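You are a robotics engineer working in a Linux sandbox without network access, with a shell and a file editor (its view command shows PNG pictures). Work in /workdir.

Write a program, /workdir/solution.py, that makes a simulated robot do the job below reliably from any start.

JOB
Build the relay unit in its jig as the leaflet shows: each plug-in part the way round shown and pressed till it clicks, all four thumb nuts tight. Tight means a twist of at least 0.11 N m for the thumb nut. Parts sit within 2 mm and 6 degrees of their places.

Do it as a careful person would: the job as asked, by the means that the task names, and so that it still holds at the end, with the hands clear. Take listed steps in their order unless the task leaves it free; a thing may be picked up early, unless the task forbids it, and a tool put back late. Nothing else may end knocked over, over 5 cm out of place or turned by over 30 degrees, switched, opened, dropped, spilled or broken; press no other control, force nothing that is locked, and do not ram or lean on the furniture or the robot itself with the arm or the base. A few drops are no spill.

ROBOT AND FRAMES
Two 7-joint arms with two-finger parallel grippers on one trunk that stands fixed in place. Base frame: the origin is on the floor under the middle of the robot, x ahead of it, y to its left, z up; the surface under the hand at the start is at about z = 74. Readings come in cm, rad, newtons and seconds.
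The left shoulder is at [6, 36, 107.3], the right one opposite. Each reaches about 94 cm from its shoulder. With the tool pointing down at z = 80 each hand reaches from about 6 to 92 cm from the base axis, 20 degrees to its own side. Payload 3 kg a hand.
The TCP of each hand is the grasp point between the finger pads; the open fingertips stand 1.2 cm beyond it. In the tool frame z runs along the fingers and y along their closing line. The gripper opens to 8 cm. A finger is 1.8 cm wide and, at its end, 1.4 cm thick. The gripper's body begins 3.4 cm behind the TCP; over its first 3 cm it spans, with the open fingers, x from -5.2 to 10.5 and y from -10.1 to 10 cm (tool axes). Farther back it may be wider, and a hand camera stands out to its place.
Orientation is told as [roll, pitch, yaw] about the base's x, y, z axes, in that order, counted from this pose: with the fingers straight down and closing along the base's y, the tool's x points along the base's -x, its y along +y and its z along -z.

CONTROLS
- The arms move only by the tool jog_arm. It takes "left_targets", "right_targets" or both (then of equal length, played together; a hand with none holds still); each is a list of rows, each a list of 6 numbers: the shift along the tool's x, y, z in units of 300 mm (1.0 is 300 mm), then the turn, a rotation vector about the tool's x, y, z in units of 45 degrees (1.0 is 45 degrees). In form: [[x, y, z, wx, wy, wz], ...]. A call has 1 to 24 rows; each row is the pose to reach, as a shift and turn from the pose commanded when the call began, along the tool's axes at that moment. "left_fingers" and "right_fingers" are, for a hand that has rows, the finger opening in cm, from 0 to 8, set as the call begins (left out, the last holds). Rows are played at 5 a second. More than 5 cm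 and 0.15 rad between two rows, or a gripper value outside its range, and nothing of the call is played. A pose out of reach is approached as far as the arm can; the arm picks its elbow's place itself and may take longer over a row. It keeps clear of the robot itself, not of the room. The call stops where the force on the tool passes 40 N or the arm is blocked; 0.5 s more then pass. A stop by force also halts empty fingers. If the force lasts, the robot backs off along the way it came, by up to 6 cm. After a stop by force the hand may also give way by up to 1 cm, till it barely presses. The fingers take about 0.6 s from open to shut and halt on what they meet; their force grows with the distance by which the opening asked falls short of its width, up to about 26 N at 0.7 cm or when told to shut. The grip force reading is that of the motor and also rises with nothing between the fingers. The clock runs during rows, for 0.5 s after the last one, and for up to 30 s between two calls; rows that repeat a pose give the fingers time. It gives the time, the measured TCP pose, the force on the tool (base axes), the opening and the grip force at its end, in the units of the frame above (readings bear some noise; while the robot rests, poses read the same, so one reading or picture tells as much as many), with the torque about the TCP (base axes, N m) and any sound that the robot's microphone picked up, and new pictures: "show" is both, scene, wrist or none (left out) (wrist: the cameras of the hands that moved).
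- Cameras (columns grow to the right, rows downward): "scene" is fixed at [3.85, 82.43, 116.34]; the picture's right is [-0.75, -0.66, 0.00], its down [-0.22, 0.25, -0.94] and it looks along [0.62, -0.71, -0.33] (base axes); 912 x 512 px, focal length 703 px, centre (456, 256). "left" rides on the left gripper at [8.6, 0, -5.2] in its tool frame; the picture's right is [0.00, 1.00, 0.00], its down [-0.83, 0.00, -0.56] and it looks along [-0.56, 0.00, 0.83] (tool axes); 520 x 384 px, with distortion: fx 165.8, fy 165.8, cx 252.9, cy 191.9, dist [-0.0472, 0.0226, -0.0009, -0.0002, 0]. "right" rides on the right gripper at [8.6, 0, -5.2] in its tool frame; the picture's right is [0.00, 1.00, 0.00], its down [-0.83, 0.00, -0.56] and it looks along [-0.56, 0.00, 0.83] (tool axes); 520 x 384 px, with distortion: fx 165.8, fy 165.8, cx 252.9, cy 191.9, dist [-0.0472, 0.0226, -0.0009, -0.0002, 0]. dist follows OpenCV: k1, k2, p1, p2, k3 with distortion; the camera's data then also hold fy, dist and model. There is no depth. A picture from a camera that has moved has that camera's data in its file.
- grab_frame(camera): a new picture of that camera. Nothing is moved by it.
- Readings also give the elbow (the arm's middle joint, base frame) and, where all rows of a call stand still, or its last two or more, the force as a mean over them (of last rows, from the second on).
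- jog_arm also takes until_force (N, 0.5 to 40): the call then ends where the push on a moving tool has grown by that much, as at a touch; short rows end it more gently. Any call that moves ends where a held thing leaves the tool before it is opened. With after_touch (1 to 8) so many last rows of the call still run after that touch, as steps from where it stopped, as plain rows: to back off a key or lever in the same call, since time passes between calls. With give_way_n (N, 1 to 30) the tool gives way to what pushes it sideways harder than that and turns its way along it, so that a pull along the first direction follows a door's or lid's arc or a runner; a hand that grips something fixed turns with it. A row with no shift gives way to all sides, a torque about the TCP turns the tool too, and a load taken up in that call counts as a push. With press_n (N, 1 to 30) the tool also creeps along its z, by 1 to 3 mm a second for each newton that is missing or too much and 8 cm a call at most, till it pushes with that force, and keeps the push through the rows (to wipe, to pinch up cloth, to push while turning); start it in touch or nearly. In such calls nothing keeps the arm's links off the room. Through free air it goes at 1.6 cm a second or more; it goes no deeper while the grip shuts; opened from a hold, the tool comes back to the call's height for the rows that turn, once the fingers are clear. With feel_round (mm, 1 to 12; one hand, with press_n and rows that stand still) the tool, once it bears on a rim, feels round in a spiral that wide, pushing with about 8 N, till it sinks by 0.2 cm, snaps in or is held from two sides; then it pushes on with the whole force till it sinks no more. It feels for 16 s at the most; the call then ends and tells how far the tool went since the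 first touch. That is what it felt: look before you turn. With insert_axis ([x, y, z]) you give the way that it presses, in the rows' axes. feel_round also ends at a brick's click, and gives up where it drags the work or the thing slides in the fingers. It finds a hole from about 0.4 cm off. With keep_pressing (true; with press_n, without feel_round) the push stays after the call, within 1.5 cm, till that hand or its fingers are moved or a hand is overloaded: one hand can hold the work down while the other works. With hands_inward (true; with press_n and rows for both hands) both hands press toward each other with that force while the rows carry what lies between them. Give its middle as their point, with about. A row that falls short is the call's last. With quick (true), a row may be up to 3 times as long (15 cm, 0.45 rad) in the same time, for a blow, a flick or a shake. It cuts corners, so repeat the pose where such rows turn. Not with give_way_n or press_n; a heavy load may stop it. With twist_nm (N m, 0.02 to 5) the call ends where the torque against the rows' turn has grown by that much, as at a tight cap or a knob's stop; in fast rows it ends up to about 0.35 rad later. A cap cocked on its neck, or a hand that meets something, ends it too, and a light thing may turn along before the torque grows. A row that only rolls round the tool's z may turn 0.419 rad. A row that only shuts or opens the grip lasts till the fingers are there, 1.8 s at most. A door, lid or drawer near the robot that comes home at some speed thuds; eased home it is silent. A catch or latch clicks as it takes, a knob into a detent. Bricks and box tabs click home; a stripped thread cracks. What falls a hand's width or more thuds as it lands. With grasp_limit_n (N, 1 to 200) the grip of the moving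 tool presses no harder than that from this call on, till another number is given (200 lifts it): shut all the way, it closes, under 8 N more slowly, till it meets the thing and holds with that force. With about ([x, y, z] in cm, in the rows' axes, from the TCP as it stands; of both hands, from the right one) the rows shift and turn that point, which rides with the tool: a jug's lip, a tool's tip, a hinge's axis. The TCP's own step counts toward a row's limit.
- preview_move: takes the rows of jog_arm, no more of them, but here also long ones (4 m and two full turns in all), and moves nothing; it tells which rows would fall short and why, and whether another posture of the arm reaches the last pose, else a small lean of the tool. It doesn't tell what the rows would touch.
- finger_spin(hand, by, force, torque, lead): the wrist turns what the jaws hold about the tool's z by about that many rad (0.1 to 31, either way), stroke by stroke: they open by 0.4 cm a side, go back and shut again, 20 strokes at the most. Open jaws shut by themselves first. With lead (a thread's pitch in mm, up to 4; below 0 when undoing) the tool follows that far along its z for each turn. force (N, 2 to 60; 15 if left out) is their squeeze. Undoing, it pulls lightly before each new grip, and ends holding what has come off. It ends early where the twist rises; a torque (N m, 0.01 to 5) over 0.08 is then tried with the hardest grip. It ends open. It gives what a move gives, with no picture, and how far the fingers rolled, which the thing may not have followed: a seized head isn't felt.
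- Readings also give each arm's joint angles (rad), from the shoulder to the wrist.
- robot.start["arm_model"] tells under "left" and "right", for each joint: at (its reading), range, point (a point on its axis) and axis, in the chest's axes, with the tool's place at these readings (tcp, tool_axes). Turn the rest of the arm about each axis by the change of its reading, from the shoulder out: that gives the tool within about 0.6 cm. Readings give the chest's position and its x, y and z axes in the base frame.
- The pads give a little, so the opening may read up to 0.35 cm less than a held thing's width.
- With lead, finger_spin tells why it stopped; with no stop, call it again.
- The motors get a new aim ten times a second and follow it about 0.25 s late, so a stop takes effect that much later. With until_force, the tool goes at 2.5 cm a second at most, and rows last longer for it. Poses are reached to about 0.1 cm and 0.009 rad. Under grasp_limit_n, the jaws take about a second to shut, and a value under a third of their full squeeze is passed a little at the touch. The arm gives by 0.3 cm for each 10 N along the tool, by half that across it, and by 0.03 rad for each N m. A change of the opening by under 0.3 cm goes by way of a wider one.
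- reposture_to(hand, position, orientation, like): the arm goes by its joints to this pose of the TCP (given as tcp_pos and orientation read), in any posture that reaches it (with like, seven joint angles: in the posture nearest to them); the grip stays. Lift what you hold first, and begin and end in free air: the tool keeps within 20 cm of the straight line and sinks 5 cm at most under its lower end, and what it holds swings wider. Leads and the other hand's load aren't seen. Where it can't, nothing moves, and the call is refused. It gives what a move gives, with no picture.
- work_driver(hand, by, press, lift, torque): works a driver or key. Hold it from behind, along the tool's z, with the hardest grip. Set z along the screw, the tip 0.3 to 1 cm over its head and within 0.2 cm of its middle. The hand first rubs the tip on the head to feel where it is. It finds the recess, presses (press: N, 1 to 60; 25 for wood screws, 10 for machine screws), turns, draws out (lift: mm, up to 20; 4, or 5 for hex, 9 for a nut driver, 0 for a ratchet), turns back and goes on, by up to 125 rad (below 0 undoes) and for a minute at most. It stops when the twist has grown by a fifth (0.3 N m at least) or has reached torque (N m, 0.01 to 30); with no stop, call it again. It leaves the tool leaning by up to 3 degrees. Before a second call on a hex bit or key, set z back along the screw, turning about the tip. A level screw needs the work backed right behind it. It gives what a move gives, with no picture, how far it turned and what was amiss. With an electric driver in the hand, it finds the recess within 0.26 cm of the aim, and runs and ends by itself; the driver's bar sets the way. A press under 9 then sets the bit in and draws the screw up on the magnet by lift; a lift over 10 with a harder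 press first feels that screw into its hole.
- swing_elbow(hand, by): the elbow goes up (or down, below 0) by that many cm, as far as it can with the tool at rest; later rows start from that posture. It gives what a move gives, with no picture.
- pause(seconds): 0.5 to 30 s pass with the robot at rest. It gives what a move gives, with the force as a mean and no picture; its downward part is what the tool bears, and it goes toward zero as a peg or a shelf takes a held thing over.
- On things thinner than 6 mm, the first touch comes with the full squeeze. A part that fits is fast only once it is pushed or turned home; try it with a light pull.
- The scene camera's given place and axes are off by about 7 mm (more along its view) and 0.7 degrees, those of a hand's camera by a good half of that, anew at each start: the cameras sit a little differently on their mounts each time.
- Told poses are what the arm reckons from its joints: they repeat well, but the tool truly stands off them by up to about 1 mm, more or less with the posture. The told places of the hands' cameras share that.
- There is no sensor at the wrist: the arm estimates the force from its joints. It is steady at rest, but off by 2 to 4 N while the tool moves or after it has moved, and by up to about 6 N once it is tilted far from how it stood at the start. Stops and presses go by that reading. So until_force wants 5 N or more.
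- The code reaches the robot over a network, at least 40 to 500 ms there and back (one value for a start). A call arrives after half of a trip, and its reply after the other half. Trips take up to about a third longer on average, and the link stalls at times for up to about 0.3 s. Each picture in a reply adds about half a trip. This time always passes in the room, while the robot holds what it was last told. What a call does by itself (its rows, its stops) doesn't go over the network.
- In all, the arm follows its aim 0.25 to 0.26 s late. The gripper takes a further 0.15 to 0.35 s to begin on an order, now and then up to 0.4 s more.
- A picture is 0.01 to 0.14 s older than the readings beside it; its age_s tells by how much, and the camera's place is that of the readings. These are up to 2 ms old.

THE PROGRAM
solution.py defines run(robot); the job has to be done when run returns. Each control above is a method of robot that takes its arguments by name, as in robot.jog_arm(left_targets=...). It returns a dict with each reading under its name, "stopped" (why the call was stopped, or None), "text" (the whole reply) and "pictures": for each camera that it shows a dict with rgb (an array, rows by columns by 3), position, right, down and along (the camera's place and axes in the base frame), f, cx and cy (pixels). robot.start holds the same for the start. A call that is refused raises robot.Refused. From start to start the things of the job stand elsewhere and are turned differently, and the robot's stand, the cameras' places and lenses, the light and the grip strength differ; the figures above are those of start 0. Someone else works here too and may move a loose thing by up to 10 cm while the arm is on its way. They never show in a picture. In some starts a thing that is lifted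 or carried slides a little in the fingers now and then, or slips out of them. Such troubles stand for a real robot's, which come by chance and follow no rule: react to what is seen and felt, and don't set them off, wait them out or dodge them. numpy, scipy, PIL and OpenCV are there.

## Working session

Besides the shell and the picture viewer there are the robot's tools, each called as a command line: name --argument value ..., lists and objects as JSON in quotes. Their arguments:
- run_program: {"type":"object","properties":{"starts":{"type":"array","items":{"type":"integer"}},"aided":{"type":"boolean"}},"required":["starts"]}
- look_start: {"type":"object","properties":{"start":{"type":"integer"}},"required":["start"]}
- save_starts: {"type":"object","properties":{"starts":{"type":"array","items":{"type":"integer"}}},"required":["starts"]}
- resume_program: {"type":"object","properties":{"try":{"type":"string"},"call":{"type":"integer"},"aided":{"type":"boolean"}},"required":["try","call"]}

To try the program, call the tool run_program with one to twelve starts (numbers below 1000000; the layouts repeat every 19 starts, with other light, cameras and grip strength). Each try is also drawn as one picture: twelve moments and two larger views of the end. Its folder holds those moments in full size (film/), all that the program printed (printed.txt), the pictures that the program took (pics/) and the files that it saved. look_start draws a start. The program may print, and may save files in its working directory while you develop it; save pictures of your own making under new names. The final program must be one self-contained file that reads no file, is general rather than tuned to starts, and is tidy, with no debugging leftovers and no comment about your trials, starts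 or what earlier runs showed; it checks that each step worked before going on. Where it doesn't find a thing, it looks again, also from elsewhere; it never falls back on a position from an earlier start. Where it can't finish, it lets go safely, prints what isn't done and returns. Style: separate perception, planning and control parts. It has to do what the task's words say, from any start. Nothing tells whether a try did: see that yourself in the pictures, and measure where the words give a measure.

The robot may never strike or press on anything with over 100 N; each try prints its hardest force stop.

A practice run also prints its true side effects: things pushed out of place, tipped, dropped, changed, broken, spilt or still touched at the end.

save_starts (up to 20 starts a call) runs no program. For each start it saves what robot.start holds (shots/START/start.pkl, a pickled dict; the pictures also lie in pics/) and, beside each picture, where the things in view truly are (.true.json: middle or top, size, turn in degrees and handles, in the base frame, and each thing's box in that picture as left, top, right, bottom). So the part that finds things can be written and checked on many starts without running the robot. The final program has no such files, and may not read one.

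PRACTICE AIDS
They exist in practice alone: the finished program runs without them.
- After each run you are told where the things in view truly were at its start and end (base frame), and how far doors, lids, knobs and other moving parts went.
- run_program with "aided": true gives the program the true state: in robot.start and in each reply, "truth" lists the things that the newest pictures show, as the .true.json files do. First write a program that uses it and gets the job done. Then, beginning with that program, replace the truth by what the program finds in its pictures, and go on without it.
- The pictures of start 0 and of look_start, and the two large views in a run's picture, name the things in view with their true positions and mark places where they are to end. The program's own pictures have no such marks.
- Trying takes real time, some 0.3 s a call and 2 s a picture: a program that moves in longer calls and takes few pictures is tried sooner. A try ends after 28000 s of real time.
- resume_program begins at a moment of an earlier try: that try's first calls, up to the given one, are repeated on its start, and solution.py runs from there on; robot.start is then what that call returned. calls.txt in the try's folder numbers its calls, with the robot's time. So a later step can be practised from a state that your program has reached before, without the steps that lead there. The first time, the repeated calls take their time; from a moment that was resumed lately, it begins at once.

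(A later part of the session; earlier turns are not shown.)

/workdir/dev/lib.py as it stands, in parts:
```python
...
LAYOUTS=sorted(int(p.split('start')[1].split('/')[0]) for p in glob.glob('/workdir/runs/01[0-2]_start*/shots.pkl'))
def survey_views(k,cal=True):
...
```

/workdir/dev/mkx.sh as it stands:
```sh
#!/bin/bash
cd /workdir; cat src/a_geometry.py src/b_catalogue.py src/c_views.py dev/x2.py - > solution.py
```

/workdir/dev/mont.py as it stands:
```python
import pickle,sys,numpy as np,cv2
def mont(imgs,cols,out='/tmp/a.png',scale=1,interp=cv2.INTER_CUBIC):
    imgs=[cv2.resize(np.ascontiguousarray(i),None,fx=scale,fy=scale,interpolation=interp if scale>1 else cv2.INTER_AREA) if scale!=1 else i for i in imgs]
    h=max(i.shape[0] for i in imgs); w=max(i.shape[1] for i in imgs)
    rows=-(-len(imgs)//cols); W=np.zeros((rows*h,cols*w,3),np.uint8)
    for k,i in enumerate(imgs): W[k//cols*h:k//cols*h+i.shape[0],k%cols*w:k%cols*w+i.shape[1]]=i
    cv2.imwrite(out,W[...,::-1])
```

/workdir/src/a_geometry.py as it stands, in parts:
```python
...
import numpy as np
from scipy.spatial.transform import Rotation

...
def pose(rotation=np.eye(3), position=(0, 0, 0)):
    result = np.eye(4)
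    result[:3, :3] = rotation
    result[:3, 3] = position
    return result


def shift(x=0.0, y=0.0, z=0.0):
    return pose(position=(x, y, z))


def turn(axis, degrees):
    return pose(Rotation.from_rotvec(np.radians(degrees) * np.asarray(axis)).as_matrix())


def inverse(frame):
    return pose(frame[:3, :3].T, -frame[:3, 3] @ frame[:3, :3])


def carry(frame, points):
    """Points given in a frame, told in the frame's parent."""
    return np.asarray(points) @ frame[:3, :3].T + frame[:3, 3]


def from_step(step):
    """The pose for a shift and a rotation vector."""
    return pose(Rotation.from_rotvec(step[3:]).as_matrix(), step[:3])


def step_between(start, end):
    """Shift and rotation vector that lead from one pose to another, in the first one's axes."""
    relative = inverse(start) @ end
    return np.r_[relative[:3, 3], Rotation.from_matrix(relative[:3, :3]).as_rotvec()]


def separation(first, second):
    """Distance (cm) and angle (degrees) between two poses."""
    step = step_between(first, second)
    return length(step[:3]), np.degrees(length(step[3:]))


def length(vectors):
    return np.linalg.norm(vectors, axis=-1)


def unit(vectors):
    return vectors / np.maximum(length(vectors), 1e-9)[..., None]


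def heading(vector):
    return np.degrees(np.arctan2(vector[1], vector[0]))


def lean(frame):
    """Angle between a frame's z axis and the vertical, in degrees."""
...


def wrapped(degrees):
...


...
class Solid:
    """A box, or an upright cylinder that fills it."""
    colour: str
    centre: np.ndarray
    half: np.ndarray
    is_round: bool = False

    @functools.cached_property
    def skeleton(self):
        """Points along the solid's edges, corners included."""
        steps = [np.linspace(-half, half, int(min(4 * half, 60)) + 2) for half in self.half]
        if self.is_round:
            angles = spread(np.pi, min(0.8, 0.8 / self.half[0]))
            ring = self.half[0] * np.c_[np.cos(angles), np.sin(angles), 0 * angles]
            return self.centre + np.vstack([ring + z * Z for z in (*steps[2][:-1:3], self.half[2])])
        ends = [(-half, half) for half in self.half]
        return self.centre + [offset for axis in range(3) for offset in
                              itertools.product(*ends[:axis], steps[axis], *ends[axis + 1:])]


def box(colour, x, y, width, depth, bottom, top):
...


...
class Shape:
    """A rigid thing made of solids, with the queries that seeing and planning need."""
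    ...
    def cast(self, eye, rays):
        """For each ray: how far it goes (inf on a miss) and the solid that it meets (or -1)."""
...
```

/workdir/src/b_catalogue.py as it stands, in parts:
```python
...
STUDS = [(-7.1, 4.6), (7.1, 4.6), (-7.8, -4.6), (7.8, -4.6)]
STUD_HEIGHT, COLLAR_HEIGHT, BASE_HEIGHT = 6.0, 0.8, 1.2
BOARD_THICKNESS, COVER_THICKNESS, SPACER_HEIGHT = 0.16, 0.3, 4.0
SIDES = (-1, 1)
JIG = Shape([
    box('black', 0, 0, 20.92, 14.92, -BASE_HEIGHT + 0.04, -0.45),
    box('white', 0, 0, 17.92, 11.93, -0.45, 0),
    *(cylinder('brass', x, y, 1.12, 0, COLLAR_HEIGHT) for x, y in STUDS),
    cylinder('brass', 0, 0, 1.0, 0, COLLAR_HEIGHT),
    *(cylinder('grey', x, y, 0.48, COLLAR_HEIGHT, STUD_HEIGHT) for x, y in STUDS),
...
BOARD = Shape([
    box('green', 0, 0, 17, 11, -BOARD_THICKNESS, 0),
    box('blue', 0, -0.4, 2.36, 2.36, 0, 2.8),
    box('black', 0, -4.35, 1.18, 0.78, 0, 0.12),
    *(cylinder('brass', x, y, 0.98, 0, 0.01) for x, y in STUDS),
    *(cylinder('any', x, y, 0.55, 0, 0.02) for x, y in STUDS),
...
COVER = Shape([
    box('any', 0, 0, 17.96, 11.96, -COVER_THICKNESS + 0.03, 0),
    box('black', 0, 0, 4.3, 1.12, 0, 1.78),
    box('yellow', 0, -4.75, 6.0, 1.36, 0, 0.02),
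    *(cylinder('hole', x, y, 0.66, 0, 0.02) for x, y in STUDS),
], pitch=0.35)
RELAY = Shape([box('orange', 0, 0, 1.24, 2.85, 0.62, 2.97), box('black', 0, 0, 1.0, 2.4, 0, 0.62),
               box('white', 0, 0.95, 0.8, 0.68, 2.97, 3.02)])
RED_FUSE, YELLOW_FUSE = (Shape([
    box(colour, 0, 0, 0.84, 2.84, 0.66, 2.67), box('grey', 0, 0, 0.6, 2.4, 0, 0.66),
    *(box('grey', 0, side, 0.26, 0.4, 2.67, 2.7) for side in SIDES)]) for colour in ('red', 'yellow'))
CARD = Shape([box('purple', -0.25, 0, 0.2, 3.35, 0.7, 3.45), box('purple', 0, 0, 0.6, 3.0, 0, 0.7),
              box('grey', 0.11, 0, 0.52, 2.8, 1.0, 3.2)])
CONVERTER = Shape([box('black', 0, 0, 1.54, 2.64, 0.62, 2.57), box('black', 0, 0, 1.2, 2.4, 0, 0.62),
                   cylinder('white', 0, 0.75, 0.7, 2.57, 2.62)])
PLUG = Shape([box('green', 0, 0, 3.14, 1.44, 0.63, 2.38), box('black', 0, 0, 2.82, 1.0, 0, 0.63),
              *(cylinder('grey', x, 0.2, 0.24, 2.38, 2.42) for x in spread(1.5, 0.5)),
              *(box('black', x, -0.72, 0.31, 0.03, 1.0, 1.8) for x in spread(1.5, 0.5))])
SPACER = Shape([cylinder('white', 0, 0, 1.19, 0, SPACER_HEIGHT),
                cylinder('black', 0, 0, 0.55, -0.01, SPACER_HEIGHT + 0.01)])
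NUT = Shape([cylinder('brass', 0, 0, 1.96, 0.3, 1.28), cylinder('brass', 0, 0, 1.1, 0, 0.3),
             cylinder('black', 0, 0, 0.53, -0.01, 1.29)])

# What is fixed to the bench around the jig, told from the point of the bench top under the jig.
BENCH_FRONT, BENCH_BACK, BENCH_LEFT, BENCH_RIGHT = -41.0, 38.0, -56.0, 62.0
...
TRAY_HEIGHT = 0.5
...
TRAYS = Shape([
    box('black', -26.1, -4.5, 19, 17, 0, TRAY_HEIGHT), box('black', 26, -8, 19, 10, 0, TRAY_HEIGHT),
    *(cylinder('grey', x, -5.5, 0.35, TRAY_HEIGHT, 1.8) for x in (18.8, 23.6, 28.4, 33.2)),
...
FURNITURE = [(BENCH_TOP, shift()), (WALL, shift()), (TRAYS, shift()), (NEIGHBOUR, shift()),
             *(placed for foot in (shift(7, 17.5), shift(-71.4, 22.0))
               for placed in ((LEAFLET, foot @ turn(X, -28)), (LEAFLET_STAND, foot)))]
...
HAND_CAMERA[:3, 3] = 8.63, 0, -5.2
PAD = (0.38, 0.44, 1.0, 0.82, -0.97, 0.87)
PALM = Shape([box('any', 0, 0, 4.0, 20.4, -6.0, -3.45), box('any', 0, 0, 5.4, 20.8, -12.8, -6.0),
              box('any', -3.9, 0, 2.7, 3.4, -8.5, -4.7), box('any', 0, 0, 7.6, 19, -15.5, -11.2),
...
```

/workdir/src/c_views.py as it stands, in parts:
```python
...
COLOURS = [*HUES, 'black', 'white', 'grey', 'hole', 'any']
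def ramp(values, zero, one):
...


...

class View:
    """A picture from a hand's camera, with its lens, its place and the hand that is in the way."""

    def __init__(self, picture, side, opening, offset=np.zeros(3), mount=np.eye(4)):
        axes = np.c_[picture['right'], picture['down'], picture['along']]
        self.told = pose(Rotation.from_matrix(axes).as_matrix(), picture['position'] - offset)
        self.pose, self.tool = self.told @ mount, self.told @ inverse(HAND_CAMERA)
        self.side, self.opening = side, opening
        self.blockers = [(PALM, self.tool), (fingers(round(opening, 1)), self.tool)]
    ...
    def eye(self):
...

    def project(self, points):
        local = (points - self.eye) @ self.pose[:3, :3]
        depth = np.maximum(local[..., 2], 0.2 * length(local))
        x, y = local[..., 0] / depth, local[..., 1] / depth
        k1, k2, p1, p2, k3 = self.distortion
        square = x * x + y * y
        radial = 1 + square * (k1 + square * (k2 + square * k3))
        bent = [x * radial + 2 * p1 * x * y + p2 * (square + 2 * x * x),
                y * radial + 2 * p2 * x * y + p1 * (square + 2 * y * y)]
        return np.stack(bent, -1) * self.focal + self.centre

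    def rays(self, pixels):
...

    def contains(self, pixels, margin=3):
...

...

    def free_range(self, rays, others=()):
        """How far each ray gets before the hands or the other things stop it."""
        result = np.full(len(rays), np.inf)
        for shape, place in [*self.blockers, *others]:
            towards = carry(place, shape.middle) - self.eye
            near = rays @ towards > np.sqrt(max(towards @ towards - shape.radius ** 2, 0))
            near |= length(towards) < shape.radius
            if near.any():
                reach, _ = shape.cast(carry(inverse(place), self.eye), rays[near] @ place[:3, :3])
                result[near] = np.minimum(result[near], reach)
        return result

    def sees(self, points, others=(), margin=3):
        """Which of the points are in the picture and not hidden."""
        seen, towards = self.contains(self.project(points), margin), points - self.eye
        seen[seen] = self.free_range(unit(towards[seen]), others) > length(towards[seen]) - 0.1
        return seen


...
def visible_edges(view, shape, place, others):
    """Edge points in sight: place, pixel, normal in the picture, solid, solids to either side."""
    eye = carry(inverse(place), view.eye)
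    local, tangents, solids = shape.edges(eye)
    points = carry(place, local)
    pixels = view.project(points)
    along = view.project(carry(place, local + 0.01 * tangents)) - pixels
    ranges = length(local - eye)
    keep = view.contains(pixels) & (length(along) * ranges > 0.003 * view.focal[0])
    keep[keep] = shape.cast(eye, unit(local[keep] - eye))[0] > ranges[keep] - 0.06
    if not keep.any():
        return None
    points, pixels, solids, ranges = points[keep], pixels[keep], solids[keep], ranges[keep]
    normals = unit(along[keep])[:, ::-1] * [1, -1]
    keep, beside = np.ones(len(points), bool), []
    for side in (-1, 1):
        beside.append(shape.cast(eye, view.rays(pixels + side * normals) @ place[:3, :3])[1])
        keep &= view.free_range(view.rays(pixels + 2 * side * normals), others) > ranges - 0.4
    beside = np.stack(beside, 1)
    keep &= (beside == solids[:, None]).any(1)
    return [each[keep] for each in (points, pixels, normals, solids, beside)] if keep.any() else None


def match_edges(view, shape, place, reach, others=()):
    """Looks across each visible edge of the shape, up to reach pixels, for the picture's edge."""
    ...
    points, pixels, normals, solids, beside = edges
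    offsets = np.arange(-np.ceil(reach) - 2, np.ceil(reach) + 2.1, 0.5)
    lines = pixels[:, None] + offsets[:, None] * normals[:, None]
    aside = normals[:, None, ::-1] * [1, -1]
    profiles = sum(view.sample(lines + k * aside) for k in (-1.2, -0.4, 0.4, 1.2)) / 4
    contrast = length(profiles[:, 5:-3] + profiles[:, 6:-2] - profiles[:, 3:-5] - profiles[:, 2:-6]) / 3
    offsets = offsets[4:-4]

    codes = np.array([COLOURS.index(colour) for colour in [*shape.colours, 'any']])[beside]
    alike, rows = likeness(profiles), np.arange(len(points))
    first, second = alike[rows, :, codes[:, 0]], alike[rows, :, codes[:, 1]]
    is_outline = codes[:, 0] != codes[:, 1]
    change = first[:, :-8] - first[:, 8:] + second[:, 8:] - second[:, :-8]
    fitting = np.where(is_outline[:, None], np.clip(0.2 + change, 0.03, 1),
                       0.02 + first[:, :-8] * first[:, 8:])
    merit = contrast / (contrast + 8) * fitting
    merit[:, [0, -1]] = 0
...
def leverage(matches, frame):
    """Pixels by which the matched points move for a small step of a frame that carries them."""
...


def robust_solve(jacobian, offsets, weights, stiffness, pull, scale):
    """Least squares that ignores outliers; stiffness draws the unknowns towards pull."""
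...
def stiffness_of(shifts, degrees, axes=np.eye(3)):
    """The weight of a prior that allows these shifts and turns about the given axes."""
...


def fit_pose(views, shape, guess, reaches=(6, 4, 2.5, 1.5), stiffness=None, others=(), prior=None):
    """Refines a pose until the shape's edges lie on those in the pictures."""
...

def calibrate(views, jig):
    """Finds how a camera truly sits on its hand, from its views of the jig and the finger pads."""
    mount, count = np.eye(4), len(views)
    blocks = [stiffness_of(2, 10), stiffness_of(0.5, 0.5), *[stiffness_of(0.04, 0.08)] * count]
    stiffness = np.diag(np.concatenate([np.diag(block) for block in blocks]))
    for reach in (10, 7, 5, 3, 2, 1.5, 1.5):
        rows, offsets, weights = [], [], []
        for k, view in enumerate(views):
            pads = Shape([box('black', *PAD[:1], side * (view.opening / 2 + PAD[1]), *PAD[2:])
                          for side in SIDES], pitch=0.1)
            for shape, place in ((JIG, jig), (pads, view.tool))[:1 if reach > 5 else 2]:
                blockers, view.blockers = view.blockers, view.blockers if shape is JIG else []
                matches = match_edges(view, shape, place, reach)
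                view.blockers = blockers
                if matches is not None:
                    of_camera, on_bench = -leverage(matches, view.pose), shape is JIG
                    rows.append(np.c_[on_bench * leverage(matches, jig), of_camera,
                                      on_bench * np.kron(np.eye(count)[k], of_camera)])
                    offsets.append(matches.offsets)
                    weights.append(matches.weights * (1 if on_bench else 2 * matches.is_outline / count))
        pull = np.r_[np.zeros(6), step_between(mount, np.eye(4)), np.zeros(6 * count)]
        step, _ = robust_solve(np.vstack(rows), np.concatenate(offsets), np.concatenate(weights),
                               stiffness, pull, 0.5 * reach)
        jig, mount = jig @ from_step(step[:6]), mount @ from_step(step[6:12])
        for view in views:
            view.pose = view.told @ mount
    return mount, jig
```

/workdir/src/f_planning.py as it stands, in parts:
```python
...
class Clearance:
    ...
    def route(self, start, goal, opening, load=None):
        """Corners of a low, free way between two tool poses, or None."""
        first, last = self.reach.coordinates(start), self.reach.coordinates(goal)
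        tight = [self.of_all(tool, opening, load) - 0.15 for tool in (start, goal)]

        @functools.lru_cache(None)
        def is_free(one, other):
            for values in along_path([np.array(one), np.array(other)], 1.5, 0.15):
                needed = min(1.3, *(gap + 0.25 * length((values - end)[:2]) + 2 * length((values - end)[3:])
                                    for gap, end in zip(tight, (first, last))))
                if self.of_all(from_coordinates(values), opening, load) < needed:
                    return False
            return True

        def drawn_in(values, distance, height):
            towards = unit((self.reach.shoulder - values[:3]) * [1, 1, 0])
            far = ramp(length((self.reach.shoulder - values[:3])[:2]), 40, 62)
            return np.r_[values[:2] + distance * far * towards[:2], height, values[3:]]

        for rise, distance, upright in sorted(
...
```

View /tmp/a.png

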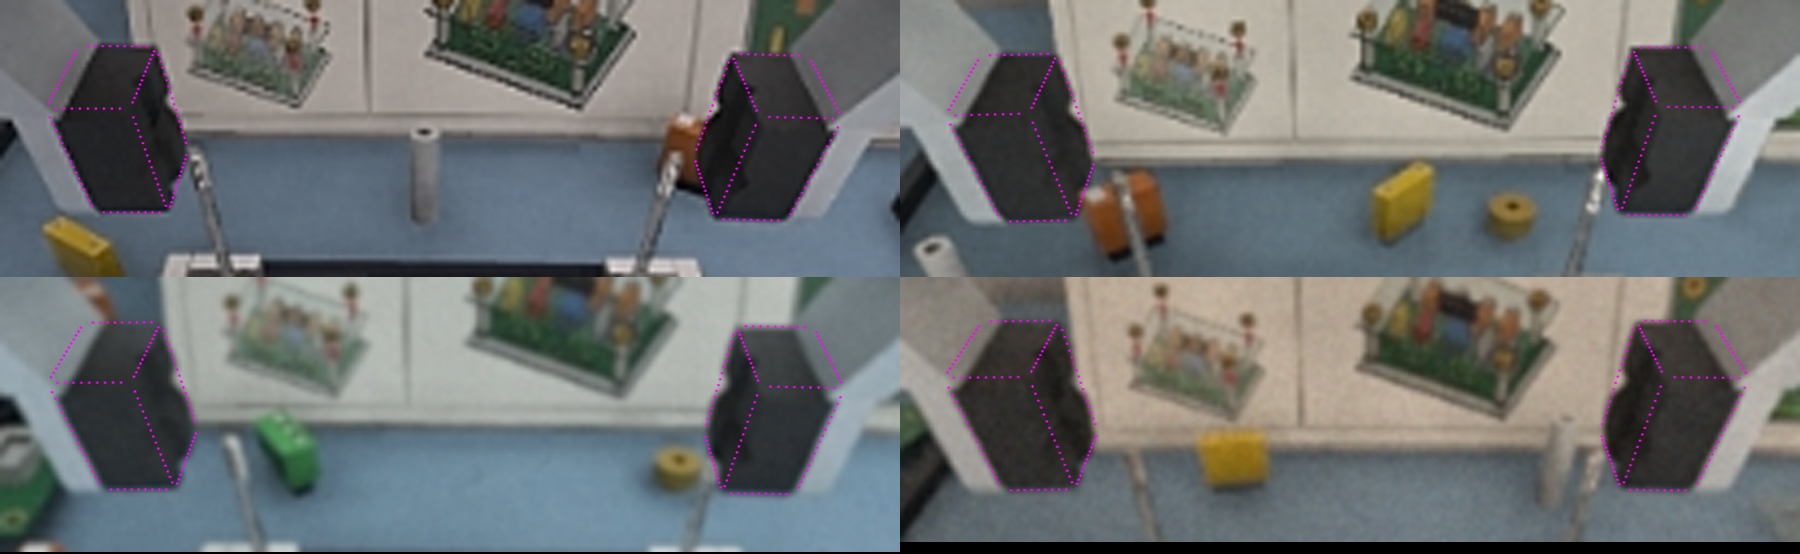

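```bash
cd /workdir && python3 - <<'EOF'
p='src/c_views.py'; s=open(p).read()
s=s[:s.index('def calibrate')]+'''def calibrate(views, jig):
    """Finds how a camera truly sits on its hand, and the jig's pose, from views all round the jig."""
    mount, count = np.eye(4), len(views)
    stiffness = block_diag(stiffness_of(2, 10), stiffness_of(0.5, 0.5), *[stiffness_of(0.03, 0.08)] * count)
    for reach in (10, 7, 5, 3, 2, 1.5, 1.5):
        found = [(k, match_edges(view, JIG, jig, reach)) for k, view in enumerate(views)]
        found = [(k, matches, -leverage(matches, views[k].pose)) for k, matches in found if matches]
        jacobian = np.vstack([np.c_[leverage(matches, jig), of_camera, np.kron(np.eye(count)[k], of_camera)]
                              for k, matches, of_camera in found])
        offsets, weights = (np.concatenate([getattr(matches, name) for _, matches, _ in found])
                            for name in ('offsets', 'weights'))
        pull = np.r_[np.zeros(6), step_between(mount, np.eye(4)), np.zeros(6 * count)]
        step, _ = robust_solve(jacobian, offsets, weights, stiffness, pull, 0.5 * reach)
        jig, mount = jig @ from_step(step[:6]), mount @ from_step(step[6:12])
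        for view in views:
            view.pose = view.told @ mount
    return mount, jig
'''
old=s[s.index('    def free_range'):s.index('    def sees')]
s=s.replace(old,'''    def trace(self, rays, others=()):
        """How far each ray gets before the hand or another thing stops it, and that one's colour."""
        ranges, codes = np.full(len(rays), np.inf), np.full(len(rays), COLOURS.index('any'))
        for shape, place in [*self.blockers, *others]:
            towards = carry(place, shape.middle) - self.eye
            beside = towards @ towards - shape.radius ** 2
            near = np.flatnonzero(rays @ towards > (np.sqrt(beside) if beside > 0 else -np.inf))
            if len(near):
                reach, solids = shape.cast(carry(inverse(place), self.eye), rays[near] @ place[:3, :3])
                first = reach < ranges[near]
                ranges[near[first]], codes[near[first]] = reach[first], colour_codes(shape)[solids[first]]
        return ranges, codes

''')
s=s.replace("self.free_range(unit(towards[seen]), others) >","self.trace(unit(towards[seen]), others)[0] >")
s=s.replace("view.free_range(view.rays(pixels + 2 * side * normals), others) >","view.trace(view.rays(pixels + 2 * side * normals), others)[0] >")
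s=s.replace("codes = np.array([COLOURS.index(colour) for colour in [*shape.colours, 'any']])[beside]","codes = colour_codes(shape)[beside]")
s=s.replace('''class View:''','''@functools.lru_cache(None)
def colour_codes(shape):
    """The index in COLOURS for each solid of a shape, and last that for a miss."""
    return np.array([COLOURS.index(colour) for colour in [*shape.colours, 'any']])


class View:''')
open(p,'w').write(s)
p='src/a_geometry.py'; s=open(p).read()
s=s.replace("from scipy.spatial","from scipy import ndimage\nfrom scipy.linalg import block_diag\nfrom scipy.spatial"); open(p,'w').write(s)
p='src/b_catalogue.py'; s=open(p).read()
s=s.replace("PAD = (0.38, 0.44, 1.0, 0.82, -0.97, 0.87)\n","")
s=s.replace("box('black', -26.1, -4.5, 19, 17, 0, TRAY_HEIGHT), box('black', 26, -8, 19, 10, 0, TRAY_HEIGHT),","box('grey', -26.1, -4.5, 19, 17, 0, TRAY_HEIGHT), box('grey', 26, -8, 19, 10, 0, TRAY_HEIGHT),")
open(p,'w').write(s)
EOF
cat > dev/mkcal.py <<'EOF'
import sys; sys.path.insert(0,'/workdir/dev')
from lib import *
C={}
for k in LAYOUTS:
    vs,b,_=survey_views(k,False)
    for side in ('left','right'):
        C[k,side]=calibrate([v for v in vs if v.side==side],b@shift(z=1.2))
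    print(k,*[np.r_[C[k,s][1][:3,3],np.degrees(step_between(turn(Z,-90),C[k,s][1])[3:])].round(2) for s in ('left','right')])
pickle.dump(C,open('/tmp/cal.pkl','wb'))
EOF
time python3 dev/mkcal.py; cat > /tmp/t.py <<'EOF'
import sys; sys.path.insert(0,'/workdir/dev')
from lib import *
vs,jigs,_=survey_views(17); b=jigs['left']@shift(z=-1.2); ims=[]
F=[(Shape(s.solids,.6),b@p) for s,p in FURNITURE[2:]]
for i in (5,6,7,13,14,2):
    v=vs[i]; im=cv2.resize(v.raw,None,fx=1.3,fy=1.3)
    for s,p in F:
        e=visible_edges(v,s,p,[])
        if e is None: continue
        for q in e[1]: cv2.circle(im,tuple(int(c) for c in (q+.5)*1.3),1,(255,0,255),-1)
    ims.append(im[::-1,::-1][70:])
mont(ims,3)
EOF
python3 /tmp/t.py
```

```text
0 [70.19  3.88 75.07 -0.2  -0.08 -0.07] [70.26  3.99 75.18 -0.07 -0.11 -0.04]
1 [ 60.39 -10.88  75.24  -0.01  -0.02   0.16] [ 60.32 -10.98  75.18   0.03  -0.05   0.02]
2 [ 60.25 -11.04  75.19  -0.07  -0.02   0.01] [ 60.36 -11.07  75.24  -0.01  -0.11  -0.07]
3 [60.32 -1.09 75.33  0.02 -0.11 -0.03] [60.28 -1.08 75.22 -0.06 -0.19 -0.05]
4 [65.33 -0.93 75.2   0.01  0.09  0.05] [65.32 -0.89 75.15  0.04  0.03  0.02]
5 [60.29 -5.95 75.28 -0.06  0.02  0.03] [60.31 -6.02 75.26 -0.1  -0.01 -0.09]
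6 [60.32 -0.95 75.23 -0.08  0.01  0.07] [60.31 -0.92 75.17 -0.04 -0.    0.  ]
8 [65.29 -0.92 75.33 -0.1   0.04  0.09] [65.29 -0.98 75.22 -0.1  -0.05 -0.04]
9 [60.34 -6.05 75.22 -0.06 -0.16  0.04] [60.32 -6.   75.2  -0.08 -0.05  0.01]
11 [60.35 -6.01 75.19  0.11 -0.03  0.06] [60.33 -6.   75.12 -0.03 -0.02 -0.06]
12 [60.33 -6.   75.34 -0.03 -0.05  0.08] [60.29 -6.01 75.23 -0.11 -0.01 -0.04]
13 [70.34 -0.93 75.18 -0.15  0.01  0.1 ] [70.25 -0.81 75.25 -0.05  0.01  0.1 ]
14 [60.3  -0.98 75.28 -0.06 -0.03  0.04] [60.29 -0.92 75.22 -0.08  0.02  0.03]
15 [60.37 -5.98 75.38  0.04 -0.07  0.09] [60.32 -5.94 75.15 -0.15 -0.01 -0.05]
17 [60.28 -0.98 75.23 -0.13 -0.03  0.05] [60.28 -0.88 75.25 -0.1   0.01  0.02]
real	0m16.147s
user	0m15.991s
sys	0m0.116s
```

View /tmp/a.png

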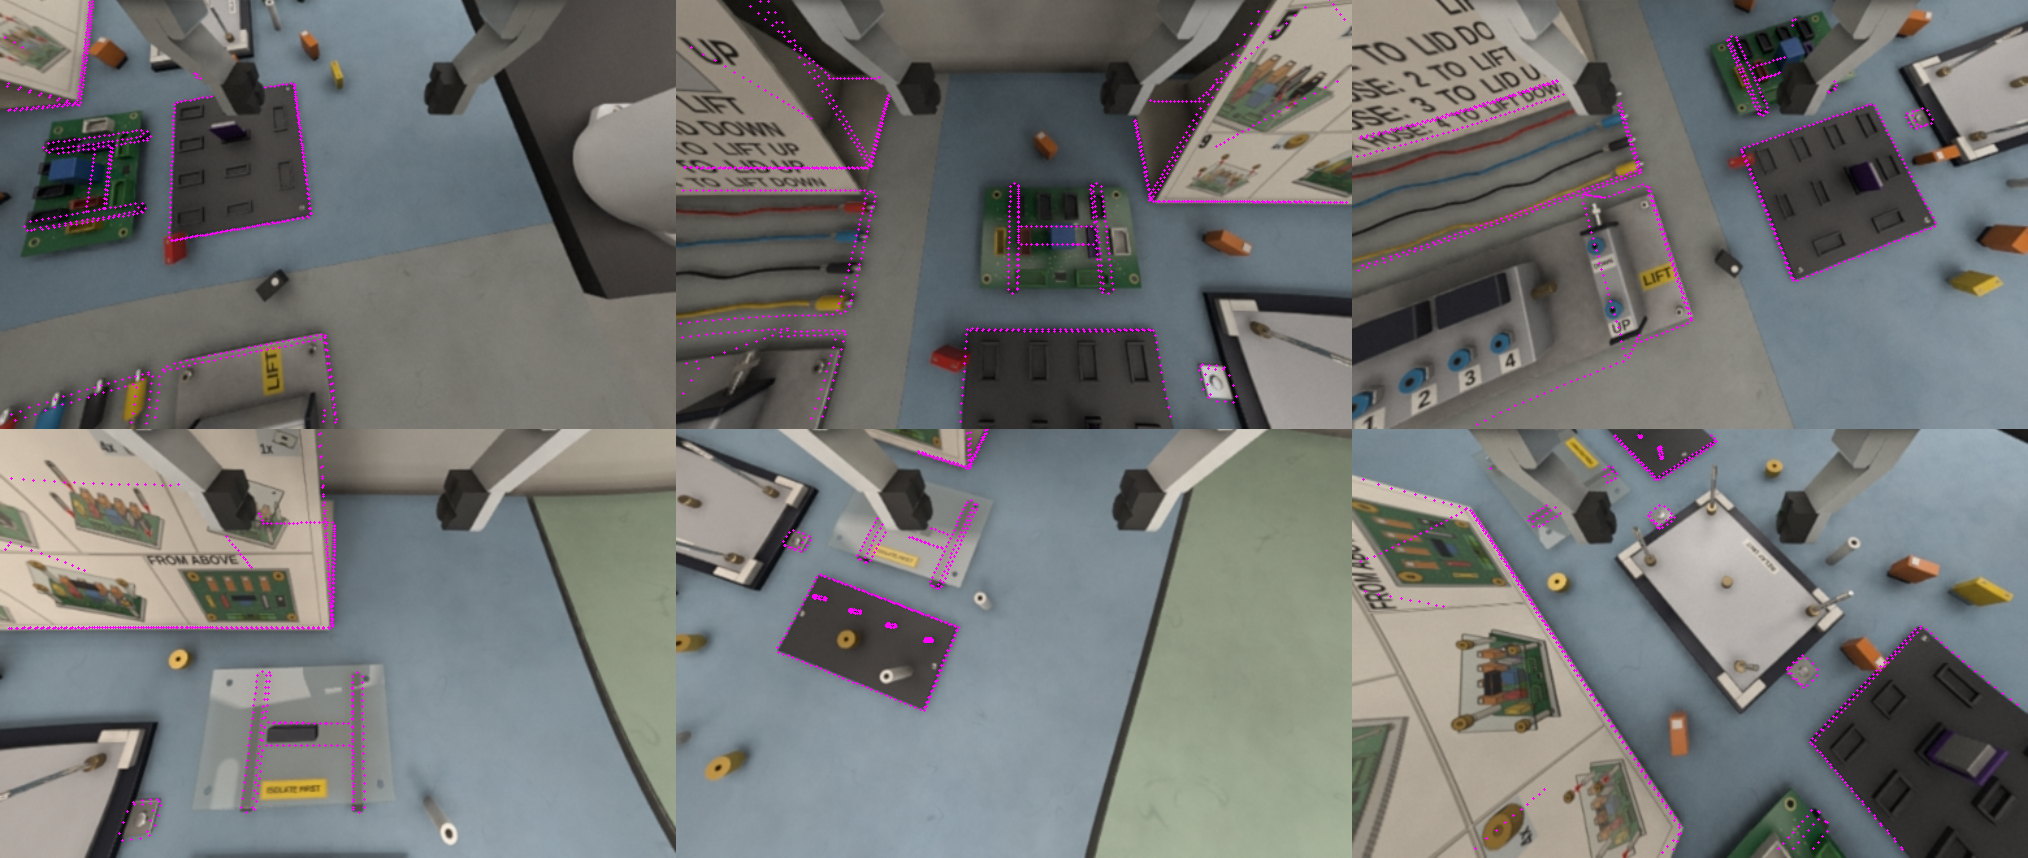

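```bash
cd /workdir && python3 - <<'EOF'
p='src/b_catalogue.py'; s=open(p).read()
s=s.replace("shift(-71.4, 22.0)","shift(-70.8, 19.2)")
s=s.replace('''# What is fixed to the bench''','''
@dataclass(eq=False)
class Kind:
    """A sort of part. Its seats are where its origin belongs, told from the top of the base.

    The telltale is the solid whose colour gives the part away, the handle the one that is gripped,
    across one of grip_axes. Symmetries are the axes about which a half turn changes nothing.
    """
    name: str
    shape: Shape
    seats: list
    grip_height: float
    grip_axes: tuple = (0, 1)
    symmetries: tuple = ()
    telltale: int = 0
    handle: int = 0
    plugs_in: bool = True

    @property
    def is_plate(self):
        return self.shape.radius > 5

    @property
    def is_round(self):
        return self.shape.solids[0].is_round

    @property
    def colour(self):
        return self.shape.colours[self.telltale]


BOARD_TOP = COLLAR_HEIGHT + BOARD_THICKNESS
COVER_TOP = BOARD_TOP + SPACER_HEIGHT + COVER_THICKNESS
LOW_SEAT, HIGH_SEAT = BOARD_TOP + 0.35, BOARD_TOP + 0.35
KINDS = {kind.name: kind for kind in [
    Kind('main board', BOARD, [(0, 0, BOARD_TOP)], 2.5, telltale=1, handle=1, plugs_in=False),
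    Kind('relay', RELAY, [(x, 3.1, LOW_SEAT) for x in (-1.5, 1.5, -4.5, 4.5)], 3.0),
    Kind('yellow fuse', YELLOW_FUSE, [(-6.4, -0.8, HIGH_SEAT)], 2.7, symmetries=(2,)),
    Kind('red fuse', RED_FUSE, [(-3.7, -0.8, HIGH_SEAT)], 2.7, symmetries=(2,)),
    Kind('power converter', CONVERTER, [(6.6, -0.8, HIGH_SEAT)], 2.6),
    Kind('logic card', CARD, [(3.6, -0.8, HIGH_SEAT)], 3.2, handle=2),
    Kind('terminal plug', PLUG, [(x, -4.4, LOW_SEAT) for x in (-3.2, 3.2)], 2.4),
    Kind('spacer', SPACER, [(*stud, BOARD_TOP) for stud in STUDS], 4.0, symmetries=(0, 1, 2), plugs_in=False),
    Kind('guard cover', COVER, [(0, 0, COVER_TOP)], 1.6, telltale=2, handle=1, plugs_in=False),
    Kind('thumb nut', NUT, [(*stud, COVER_TOP) for stud in STUDS], 1.55, symmetries=(2,), plugs_in=False),
]}

# What is fixed to the bench''')
open(p,'w').write(s)
EOF
cat >> src/d_finding.py <<'EOF'


class Evidence:
    """A picture's colours, together with what the known things hide or already account for."""

    def __init__(self, view, known):
        self.view = view
        pixels = np.stack(np.meshgrid(*(np.arange(0.5, size, 2) for size in view.size)), -1)
        ranges, codes = (each.reshape(pixels.shape[:2]) for each in view.trace(view.rays(pixels), known))
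        self.ranges = ndimage.minimum_filter(ranges, 2) + 0.6
        self.codes = codes

    def votes(self, points, colour):
        """For each point, how much it looks like the colour, and how much that counts."""
        view, code = self.view, COLOURS.index(colour)
        pixels, ranges = view.project(points), length(points - view.eye)
        column, row = np.clip(np.rint(pixels).astype(int), 0, view.size - 1).T
        alike = view.likeness[row, column, code]
        accounted = ndimage.maximum_filter(np.isin(self.codes, look_alikes(colour)), 3)[row // 2, column // 2]
        counts = view.contains(pixels) & (self.ranges[row // 2, column // 2] > ranges)
        return alike, counts * (1 - accounted * ramp(alike, 0, 0.3)) * 20 / np.maximum(ranges, 20)


def look_alikes(colour):
    warm = ('orange', 'yellow', 'brass')
    return [COLOURS.index(each) for each in (warm if colour in warm else [colour])]


def colour_spots(evidence, colour, frame, low, high):
    """The points in a box at which the pictures agree on seeing a colour, the clearest first."""
    axes = [np.arange(start, end, 0.4) for start, end in zip(low, high)]
    grid = np.float32(carry(frame, np.stack(np.meshgrid(*axes, indexing='ij'), -1)))
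    total, weight = np.zeros(grid[..., 0].size), np.full(grid[..., 0].size, 0.7)
    for each in evidence:
        alike, counts = each.votes(grid.reshape(-1, 3), colour)
        total, weight = total + alike * counts, weight + counts
    share = (total / weight).reshape(grid.shape[:3])
    contrast = ndimage.gaussian_filter(share, 0.7) - 0.7 * ndimage.uniform_filter(share, (15, 15, 1))
    spots = []
    while len(spots) < 12 and contrast.max() > 0.16:
        peak = np.unravel_index(contrast.argmax(), contrast.shape)
        around = tuple(slice(max(index - 8, 0), index + 9) for index in peak[:2])
        excess = np.maximum(share[around] - 0.65 * share[peak], 0)
        blobs, _ = ndimage.label(excess > 0)
        excess *= blobs == blobs[peak[0] - around[0].start, peak[1] - around[1].start, peak[2]]
        spots.append(np.average(grid[around].reshape(-1, 3), 0, excess.ravel() + 1e-9))
        for centre in (spots[-1], grid[peak]):
            contrast[length(grid[:, :, 0, :2] - centre[:2]) < 1.7] = 0
    return spots


class Patches:
    """The pixels round a spot in several pictures, for judging poses of a shape by colour."""

    def __init__(self, views, centre, radius, others):
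        self.patches = []
        for view in views:
            distance = length(centre - view.eye)
            corners = view.project(centre + radius * unit(np.array(list(itertools.product(SIDES, repeat=3)))))
            low, high = corners.min(0), corners.max(0)
            stride = max(1, int(np.sqrt(np.prod(high - low) / 900)))
            pixels = np.stack(np.meshgrid(*(np.arange(int(a), b, stride) for a, b in zip(low, high))), -1)
            pixels = pixels[view.contains(pixels)].astype(int)
            if len(pixels):
                rays = view.rays(pixels)
                ranges, codes = view.trace(rays, others)
                alike = np.float32(view.likeness[pixels[:, 1], pixels[:, 0]])
                rival = np.maximum(alike[np.arange(len(codes)), codes], 0.5)
                area = (stride * distance / view.focal[0]) ** 2
                self.patches.append((view.eye, rays, ranges, (alike - 0.5 * (0.4 + rival)[:, None]) * area, area))

    def score(self, shape, place):
        """The area (square cm) of pixels that speak for the pose less that against it, and their sum."""
        gain = whole = 0.0
        for eye, rays, ranges, gains, area in self.patches:
            reach, solids = shape.cast(carry(inverse(place), eye), rays @ place[:3, :3])
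            shown = np.flatnonzero(reach < np.minimum(ranges + 0.5, 1e3))
            gain += gains[shown, colour_codes(shape)[solids[shown]]].sum()
            whole += area * len(shown)
        return gain, whole


def best_views(views, point, others, count):
    """The nearest views that see a point, from directions that differ."""
    probes = point + 0.5 * np.vstack([np.eye(3), -X, -Y])
    merits = {view: view.sees(probes, others, 8).mean() / length(point - view.eye) ** 2 for view in views}
    chosen = []
    while len(chosen) < count and merits and max(merits.values()) > 0:
        chosen.append(max(merits, key=merits.get))
        del merits[chosen[-1]]
        for view in merits:
            merits[view] *= min(1, 0.3 + length(unit(view.eye - point) - unit(chosen[-1].eye - point)))
    return chosen


def height_under(point, others):
    """The height of the first surface under a point."""
    return point[2] - min(shape.cast(carry(inverse(place), point), -place[None, 2, :3])[0][0]
                          for shape, place in others)


def resting_turns(kind):
    """The ways that a part can lie on a level surface."""
    sides = [turn(X, 0), turn(X, 90), turn(X, 180), turn(Y, 90), turn(X, -90), turn(Y, -90)]
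    count = 1 if kind.is_plate else 3 - (0 in kind.symmetries) if kind.is_round else 6 - 2 * len(kind.symmetries)
    return [turn(Z, yaw) @ side for side in sides[:count]
            for yaw in range(0, 1 if kind.is_round and abs(side[2, 2]) > 0.5 else 360, 15)]


def half_turns(kind, place):
    """The poses that differ from one by a half turn of the part's body."""
    body = kind.shape.solids[0].centre * [0, 0, 1]
    axes = [2] if kind.is_plate else [axis for axis in range(3) if axis not in kind.symmetries]
    return [place @ shift(*body) @ turn(np.eye(3)[axis], 180) @ shift(*-body)
            for axis in (axes[:1] if kind.symmetries else axes)]


@dataclass
class Sighting:
    """A part's pose, and how well the pictures' colours and edges bear it out."""
    pose: np.ndarray
    gain: float
    match: float
    support: float

    @property
    def merit(self):
        return max(self.gain, 0) * (0.3 + self.support)

    @property
    def is_sound(self):
        return self.match > 0.1 and self.support > 0.5


def recognise(views, kind, spot, others):
    """The likeliest pose of a part whose telltale is at the spot."""
    shape, anchor = kind.shape, kind.shape.solids[kind.telltale].centre
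    views = best_views(views, spot, others, 4)
    patches = Patches(views, spot, length(shape.corners - anchor).max() + 0.6, others)
    ground, guesses = height_under(spot + 0.2 * Z, others), []
    for guess in resting_turns(kind):
        guess[:3, 3] = spot - guess[:3, :3] @ anchor
        gap = carry(guess, shape.corners)[:, 2].min() - ground
        guesses.append(shift(z=-min(gap, 0) if kind.is_plate else -gap) @ guess)
    guesses.sort(key=lambda guess: -patches.score(shape, guess)[0])
    distinct = []
    for guess in guesses:
        if len(distinct) < (2 if kind.is_plate else 6) and all(separation(guess, each)[1] > 40 for each in distinct):
            distinct.append(guess)

    def judged(guess):
        level = stiffness_of([1, 1, 0.3], [8, 8, 20], guess[:3, :3].T)
        fit = fit_pose(views, shape, guess, (8, 6, 4, 2.5, 1.5) if kind.is_plate else (4, 3, 2, 1.5), level, others)
        gain, whole = patches.score(shape, fit.pose)
        return Sighting(fit.pose, gain, gain / max(whole, 1), fit.support)

    sightings = sorted(map(judged, distinct), key=lambda sighting: -sighting.merit)
    sightings += map(judged, half_turns(kind, sightings[0].pose))
    return max(sightings, key=lambda sighting: sighting.merit)
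EOF
python3 - <<'EOF'
p='/workdir/src/c_views.py'; s=open(p).read()
s=s.replace('''    def project(self, points):''','''    @functools.cached_property
    def likeness(self):
        return np.float16(likeness(cv2.GaussianBlur(self.raw * self.gains, (0, 0), 0.5)))

    def project(self, points):''')
open(p,'w').write(s)
EOF
cat > dev/t_find.py <<'EOF'
import sys; sys.path.insert(0,'/workdir/dev')
from lib import *
NAMES={'relay':'plug-in relay','spacer':'long spacer'}
for k in map(int,sys.argv[1:]):
    vs,jigs,truth=survey_views(k); jig=jigs['left']; b=shift(*jig[:2,3],jig[2,3]-1.2)@turn(Z,heading(jig[:,0]))
    for v in vs: v.pose=jig@inverse(jigs[v.side])@v.pose
    known=[(s,b@p) for s,p in FURNITURE]+[(JIG,jig)]; ims=[]; ev=None
    for kind in sorted(KINDS.values(),key=lambda q:not q.is_plate):
        t0=time.time()
        if ev is None: ev=[Evidence(v,known) for v in vs]
        t1=time.time(); spots=colour_spots(ev,kind.colour,b,(BENCH_LEFT,BENCH_FRONT,.3),(BENCH_RIGHT,BENCH_BACK,4)); t2=time.time()
        for sp in spots[:len(kind.seats)+1]:
            s=recognise(vs,kind,sp,known); c=carry(s.pose,kind.shape.middle)
            T=[t for t in truth if t['name']==NAMES.get(kind.name,kind.name)]
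            t=min(T,key=lambda t:length(c-t['centre'])) if T else None
            print(k,kind.name[:9],c.round(1),'m%.2f s%.2f lean%.0f'%(s.match,s.support,lean(s.pose)),*(((c-t['centre']).round(1),round(wrapped(heading(s.pose[:,0])-t['yaw'])),t['tilt']) if t and length(c-t['centre'])<3 else ('--',)))
            if s.is_sound or kind.is_plate and s.support>.5: known.append((kind.shape,s.pose)); ev=None if kind.is_plate else ev
        print('   t %.1f %.1f %.1f'%(t1-t0,t2-t1,time.time()-t2),len(spots))
EOF
python3 dev/t_find.py 0
```

```text
0 main boar [71.6 46.  75.7] m0.18 s0.88 lean4 [-0.1 -0.1 -0.2] 0 4
0 main boar [82.8 53.2 76.8] m-0.34 s0.22 lean2 --
   t 1.2 2.8 1.4 6
0 guard cov [73.2 20.1 76.5] m0.02 s0.22 lean2 --
0 guard cov [ 48.6 -16.7  75.6] m0.01 s0.16 lean2 --
   t 0.9 2.0 0.7 12
0 relay [54.2  4.5 75.3] m0.30 s0.88 lean1 [-0.1 -0.1 -0.2] 0 0
0 relay [84.1 -7.8 75.3] m0.39 s0.87 lean1 [-0.1 -0.1 -0.2] 0 0
0 relay [61.9 21.8 75.8] m0.47 s0.86 lean2 [-0.1 -0.1 -0.2] 1 0
0 relay [76.7 32.1 74.5] m0.37 s0.93 lean92 [-0.1 -0.1 -0.1] -26 90
0 relay [84.1 -7.8 75.3] m0.22 s0.90 lean3 [-0.1 -0.1 -0.2] -1 0
   t 0.0 1.9 2.7 12
0 yellow fu [76.7 16.8 75.2] m0.25 s0.88 lean1 [-0.1 -0.2 -0.1] 0 0
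0 yellow fu [ 51.8 -12.8  75.5] m-0.18 s0.35 lean84 --
   t 0.0 2.0 0.8 12
0 red fuse [41.1 24.8 75.3] m0.27 s0.88 lean1 [-0.1 -0.1 -0. ] -180 0
0 red fuse [86.3 52.7 75.4] m0.17 s0.45 lean91 --
   t 0.0 1.9 0.6 12
0 power con [56.4 16.6 75.2] m0.29 s0.96 lean2 [-0.2 -0.1 -0.1] 0 0
0 power con [62.7 21.4 75. ] m0.04 s0.52 lean91 --
   t 0.0 1.9 1.1 12
0 logic car [65.7 27.4 76.1] m0.20 s0.62 lean4 [-0.1 -0.2 -0.1] 1 0
0 logic car [65.7 27.6 76. ] m0.14 s0.81 lean1 [-0.1 -0.  -0.2] 0 0
   t 0.0 1.9 1.0 6
0 terminal  [58.5  9.2 75.1] m0.35 s0.77 lean1 [-0.1 -0.1 -0.1] 0 0
0 terminal  [50.4 29.3 75.1] m0.34 s0.74 lean1 [-0.1 -0.1 -0.1] 0 0
0 terminal  [89.3 -0.6 77.1] m-0.08 s0.43 lean89 --
   t 0.0 1.9 2.4 12
0 spacer [81.6  4.2 75.7] m0.15 s0.89 lean0 [-0.  -0.2 -0.3] 126 0
0 spacer [70.  15.5 76.6] m-0.28 s0.25 lean3 --
0 spacer [69.9 -7.3 76.5] m-0.22 s0.20 lean5 --
0 spacer [58.  -6.9 75.8] m0.03 s0.90 lean1 [-0.1 -0.1 -0.2] 133 0
0 spacer [59.  -2.1 75.9] m0.07 s0.90 lean0 [-0.1 -0.2 -0.1] 0 0
   t 0.0 1.9 2.1 12
0 thumb nut [49.3 -1.4 74.8] m0.17 s0.62 lean96 --
0 thumb nut [ 51.8 -13.5  74.8] m0.13 s0.64 lean103 --
0 thumb nut [ 47.5 -17.2  74.7] m0.08 s0.56 lean98 --
0 thumb nut [ 39.4 -14.5  74.8] m0.18 s0.74 lean97 --
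0 thumb nut [76.9 16.9 75.6] m-0.20 s0.41 lean92 --
   t 0.0 2.0 2.2 12
```

```bash
cd /workdir && cat >> dev/lib.py <<'EOF'
NAMES={'relay':'plug-in relay','spacer':'long spacer'}
def world(k):
    vs,jigs,truth=survey_views(k); jig=jigs['left']; jig=shift(*jig[:2,3],75.2)@turn(Z,heading(jig[:,0])); b=jig@shift(z=-1.2)
    for v in vs: v.pose=v.told=jig@inverse(jigs[v.side])@v.pose
    return vs,b,[(s,b@p) for s,p in FURNITURE]+[(JIG,jig)],truth
def crop(v,c,r,size=200):
    q=v.project(c); n=r*v.focal[0]/((c-v.eye)@v.pose[:3,2]); g=np.stack(np.meshgrid(*[np.linspace(n,-n,size)]*2),-1)+q
    return np.clip(cv2.remap(v.raw,np.float32(g),None,cv2.INTER_CUBIC)*v.gains,0,255).astype(np.uint8)
EOF
cat > /tmp/t.py <<'EOF'
import sys; sys.path.insert(0,'/workdir/dev')
from lib import *
ims=[]
for k,pts in ((0,[(51.8,-13.5,74.7),(56.5,16.7,75.3),(65.8,27.6,76.2),(58.6,9.3,75.2),(58.1,-6.8,76)]),(2,None)):
    vs,b,known,truth=world(k)
    if pts is None:
        pts=[min((t['centre'] for t in truth if t['name']==n),key=lambda c:length(c-b[:3,3])) for n in ('thumb nut','power converter','logic card','terminal plug','long spacer')]
    for p in pts:
        p=np.array(p); ims+=[crop(v,p,2.6) for v in best_views(vs,p,known,4)]
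mont(ims,8)
EOF
python3 /tmp/t.py
```

```text
Traceback (most recent call last):
  File "/tmp/t.py", line 7, in <module>
    pts=[min((t['centre'] for t in truth if t['name']==n),key=lambda c:length(c-b[:3,3])) for n in ('thumb nut','power converter','logic card','terminal plug','long spacer')]
         ~~~^^^^^^^^^^^^^^^^^^^^^^^^^^^^^^^^^^^^^^^^^^^^^^^^^^^^^^^^^^^^^^^^^^^^^^^^^^^^^
ValueError: min() iterable argument is empty
```

View /tmp/a.png

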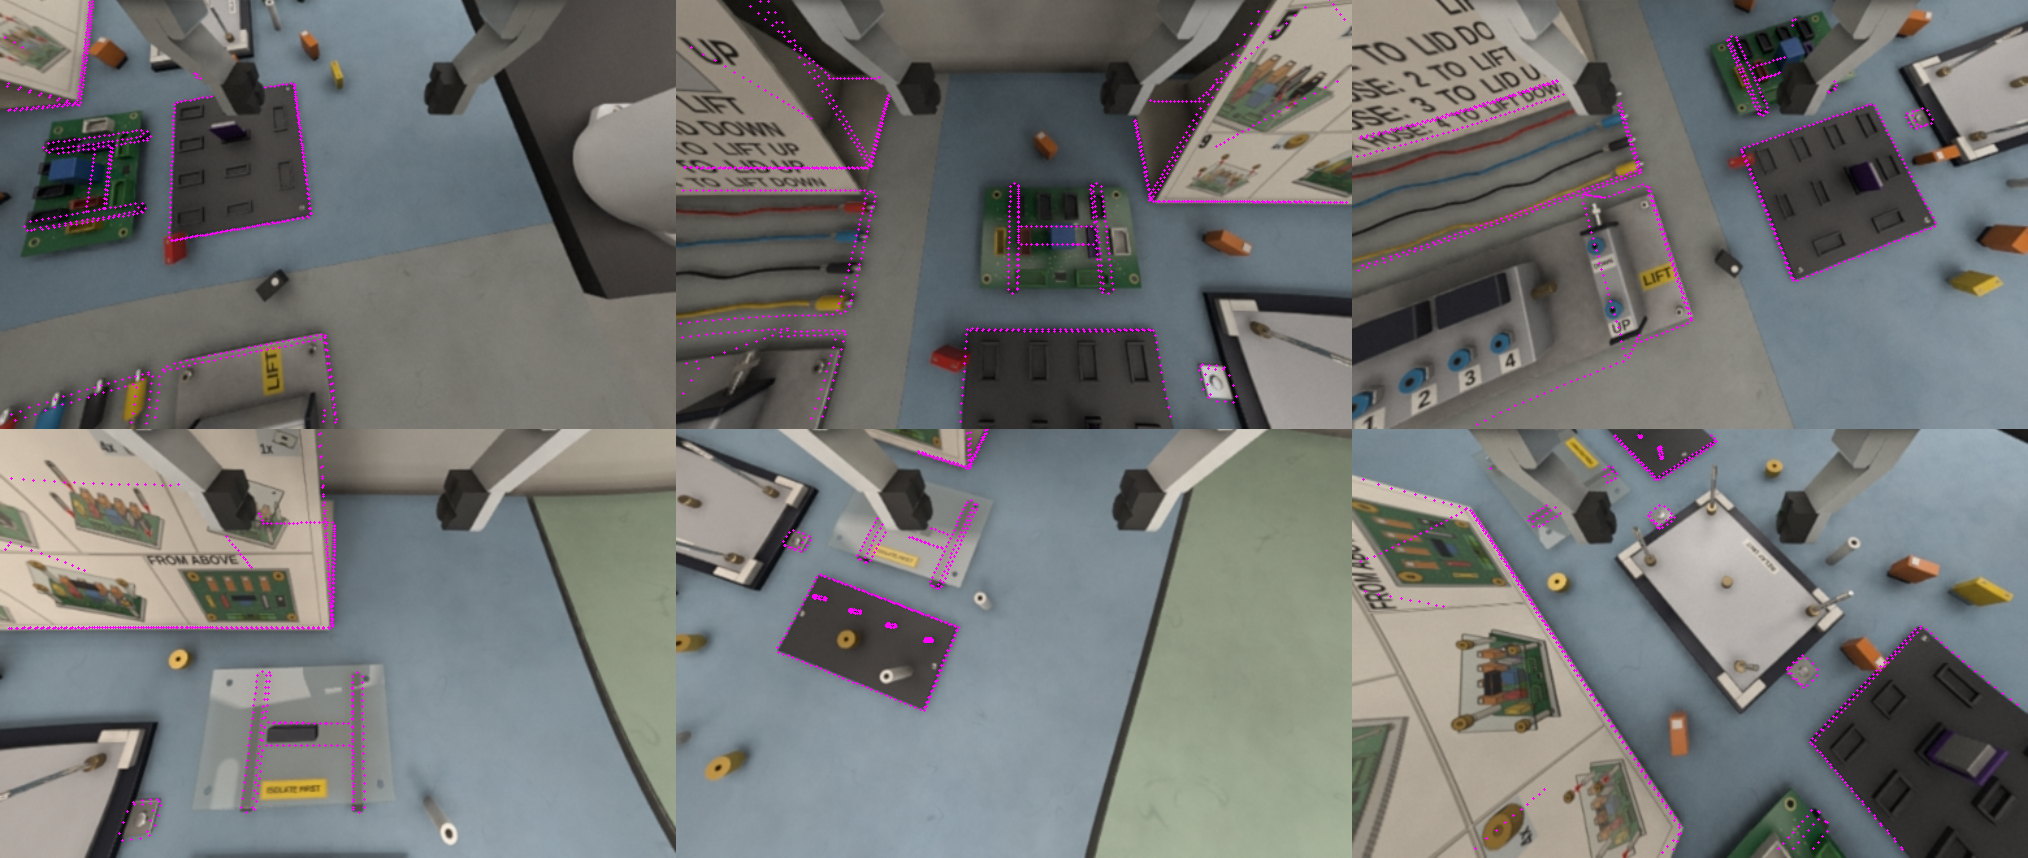

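```bash
cd /workdir && sed -i 's/(2,None)/(1,None)/' /tmp/t.py && python3 /tmp/t.py
```

```text
(no output)
```

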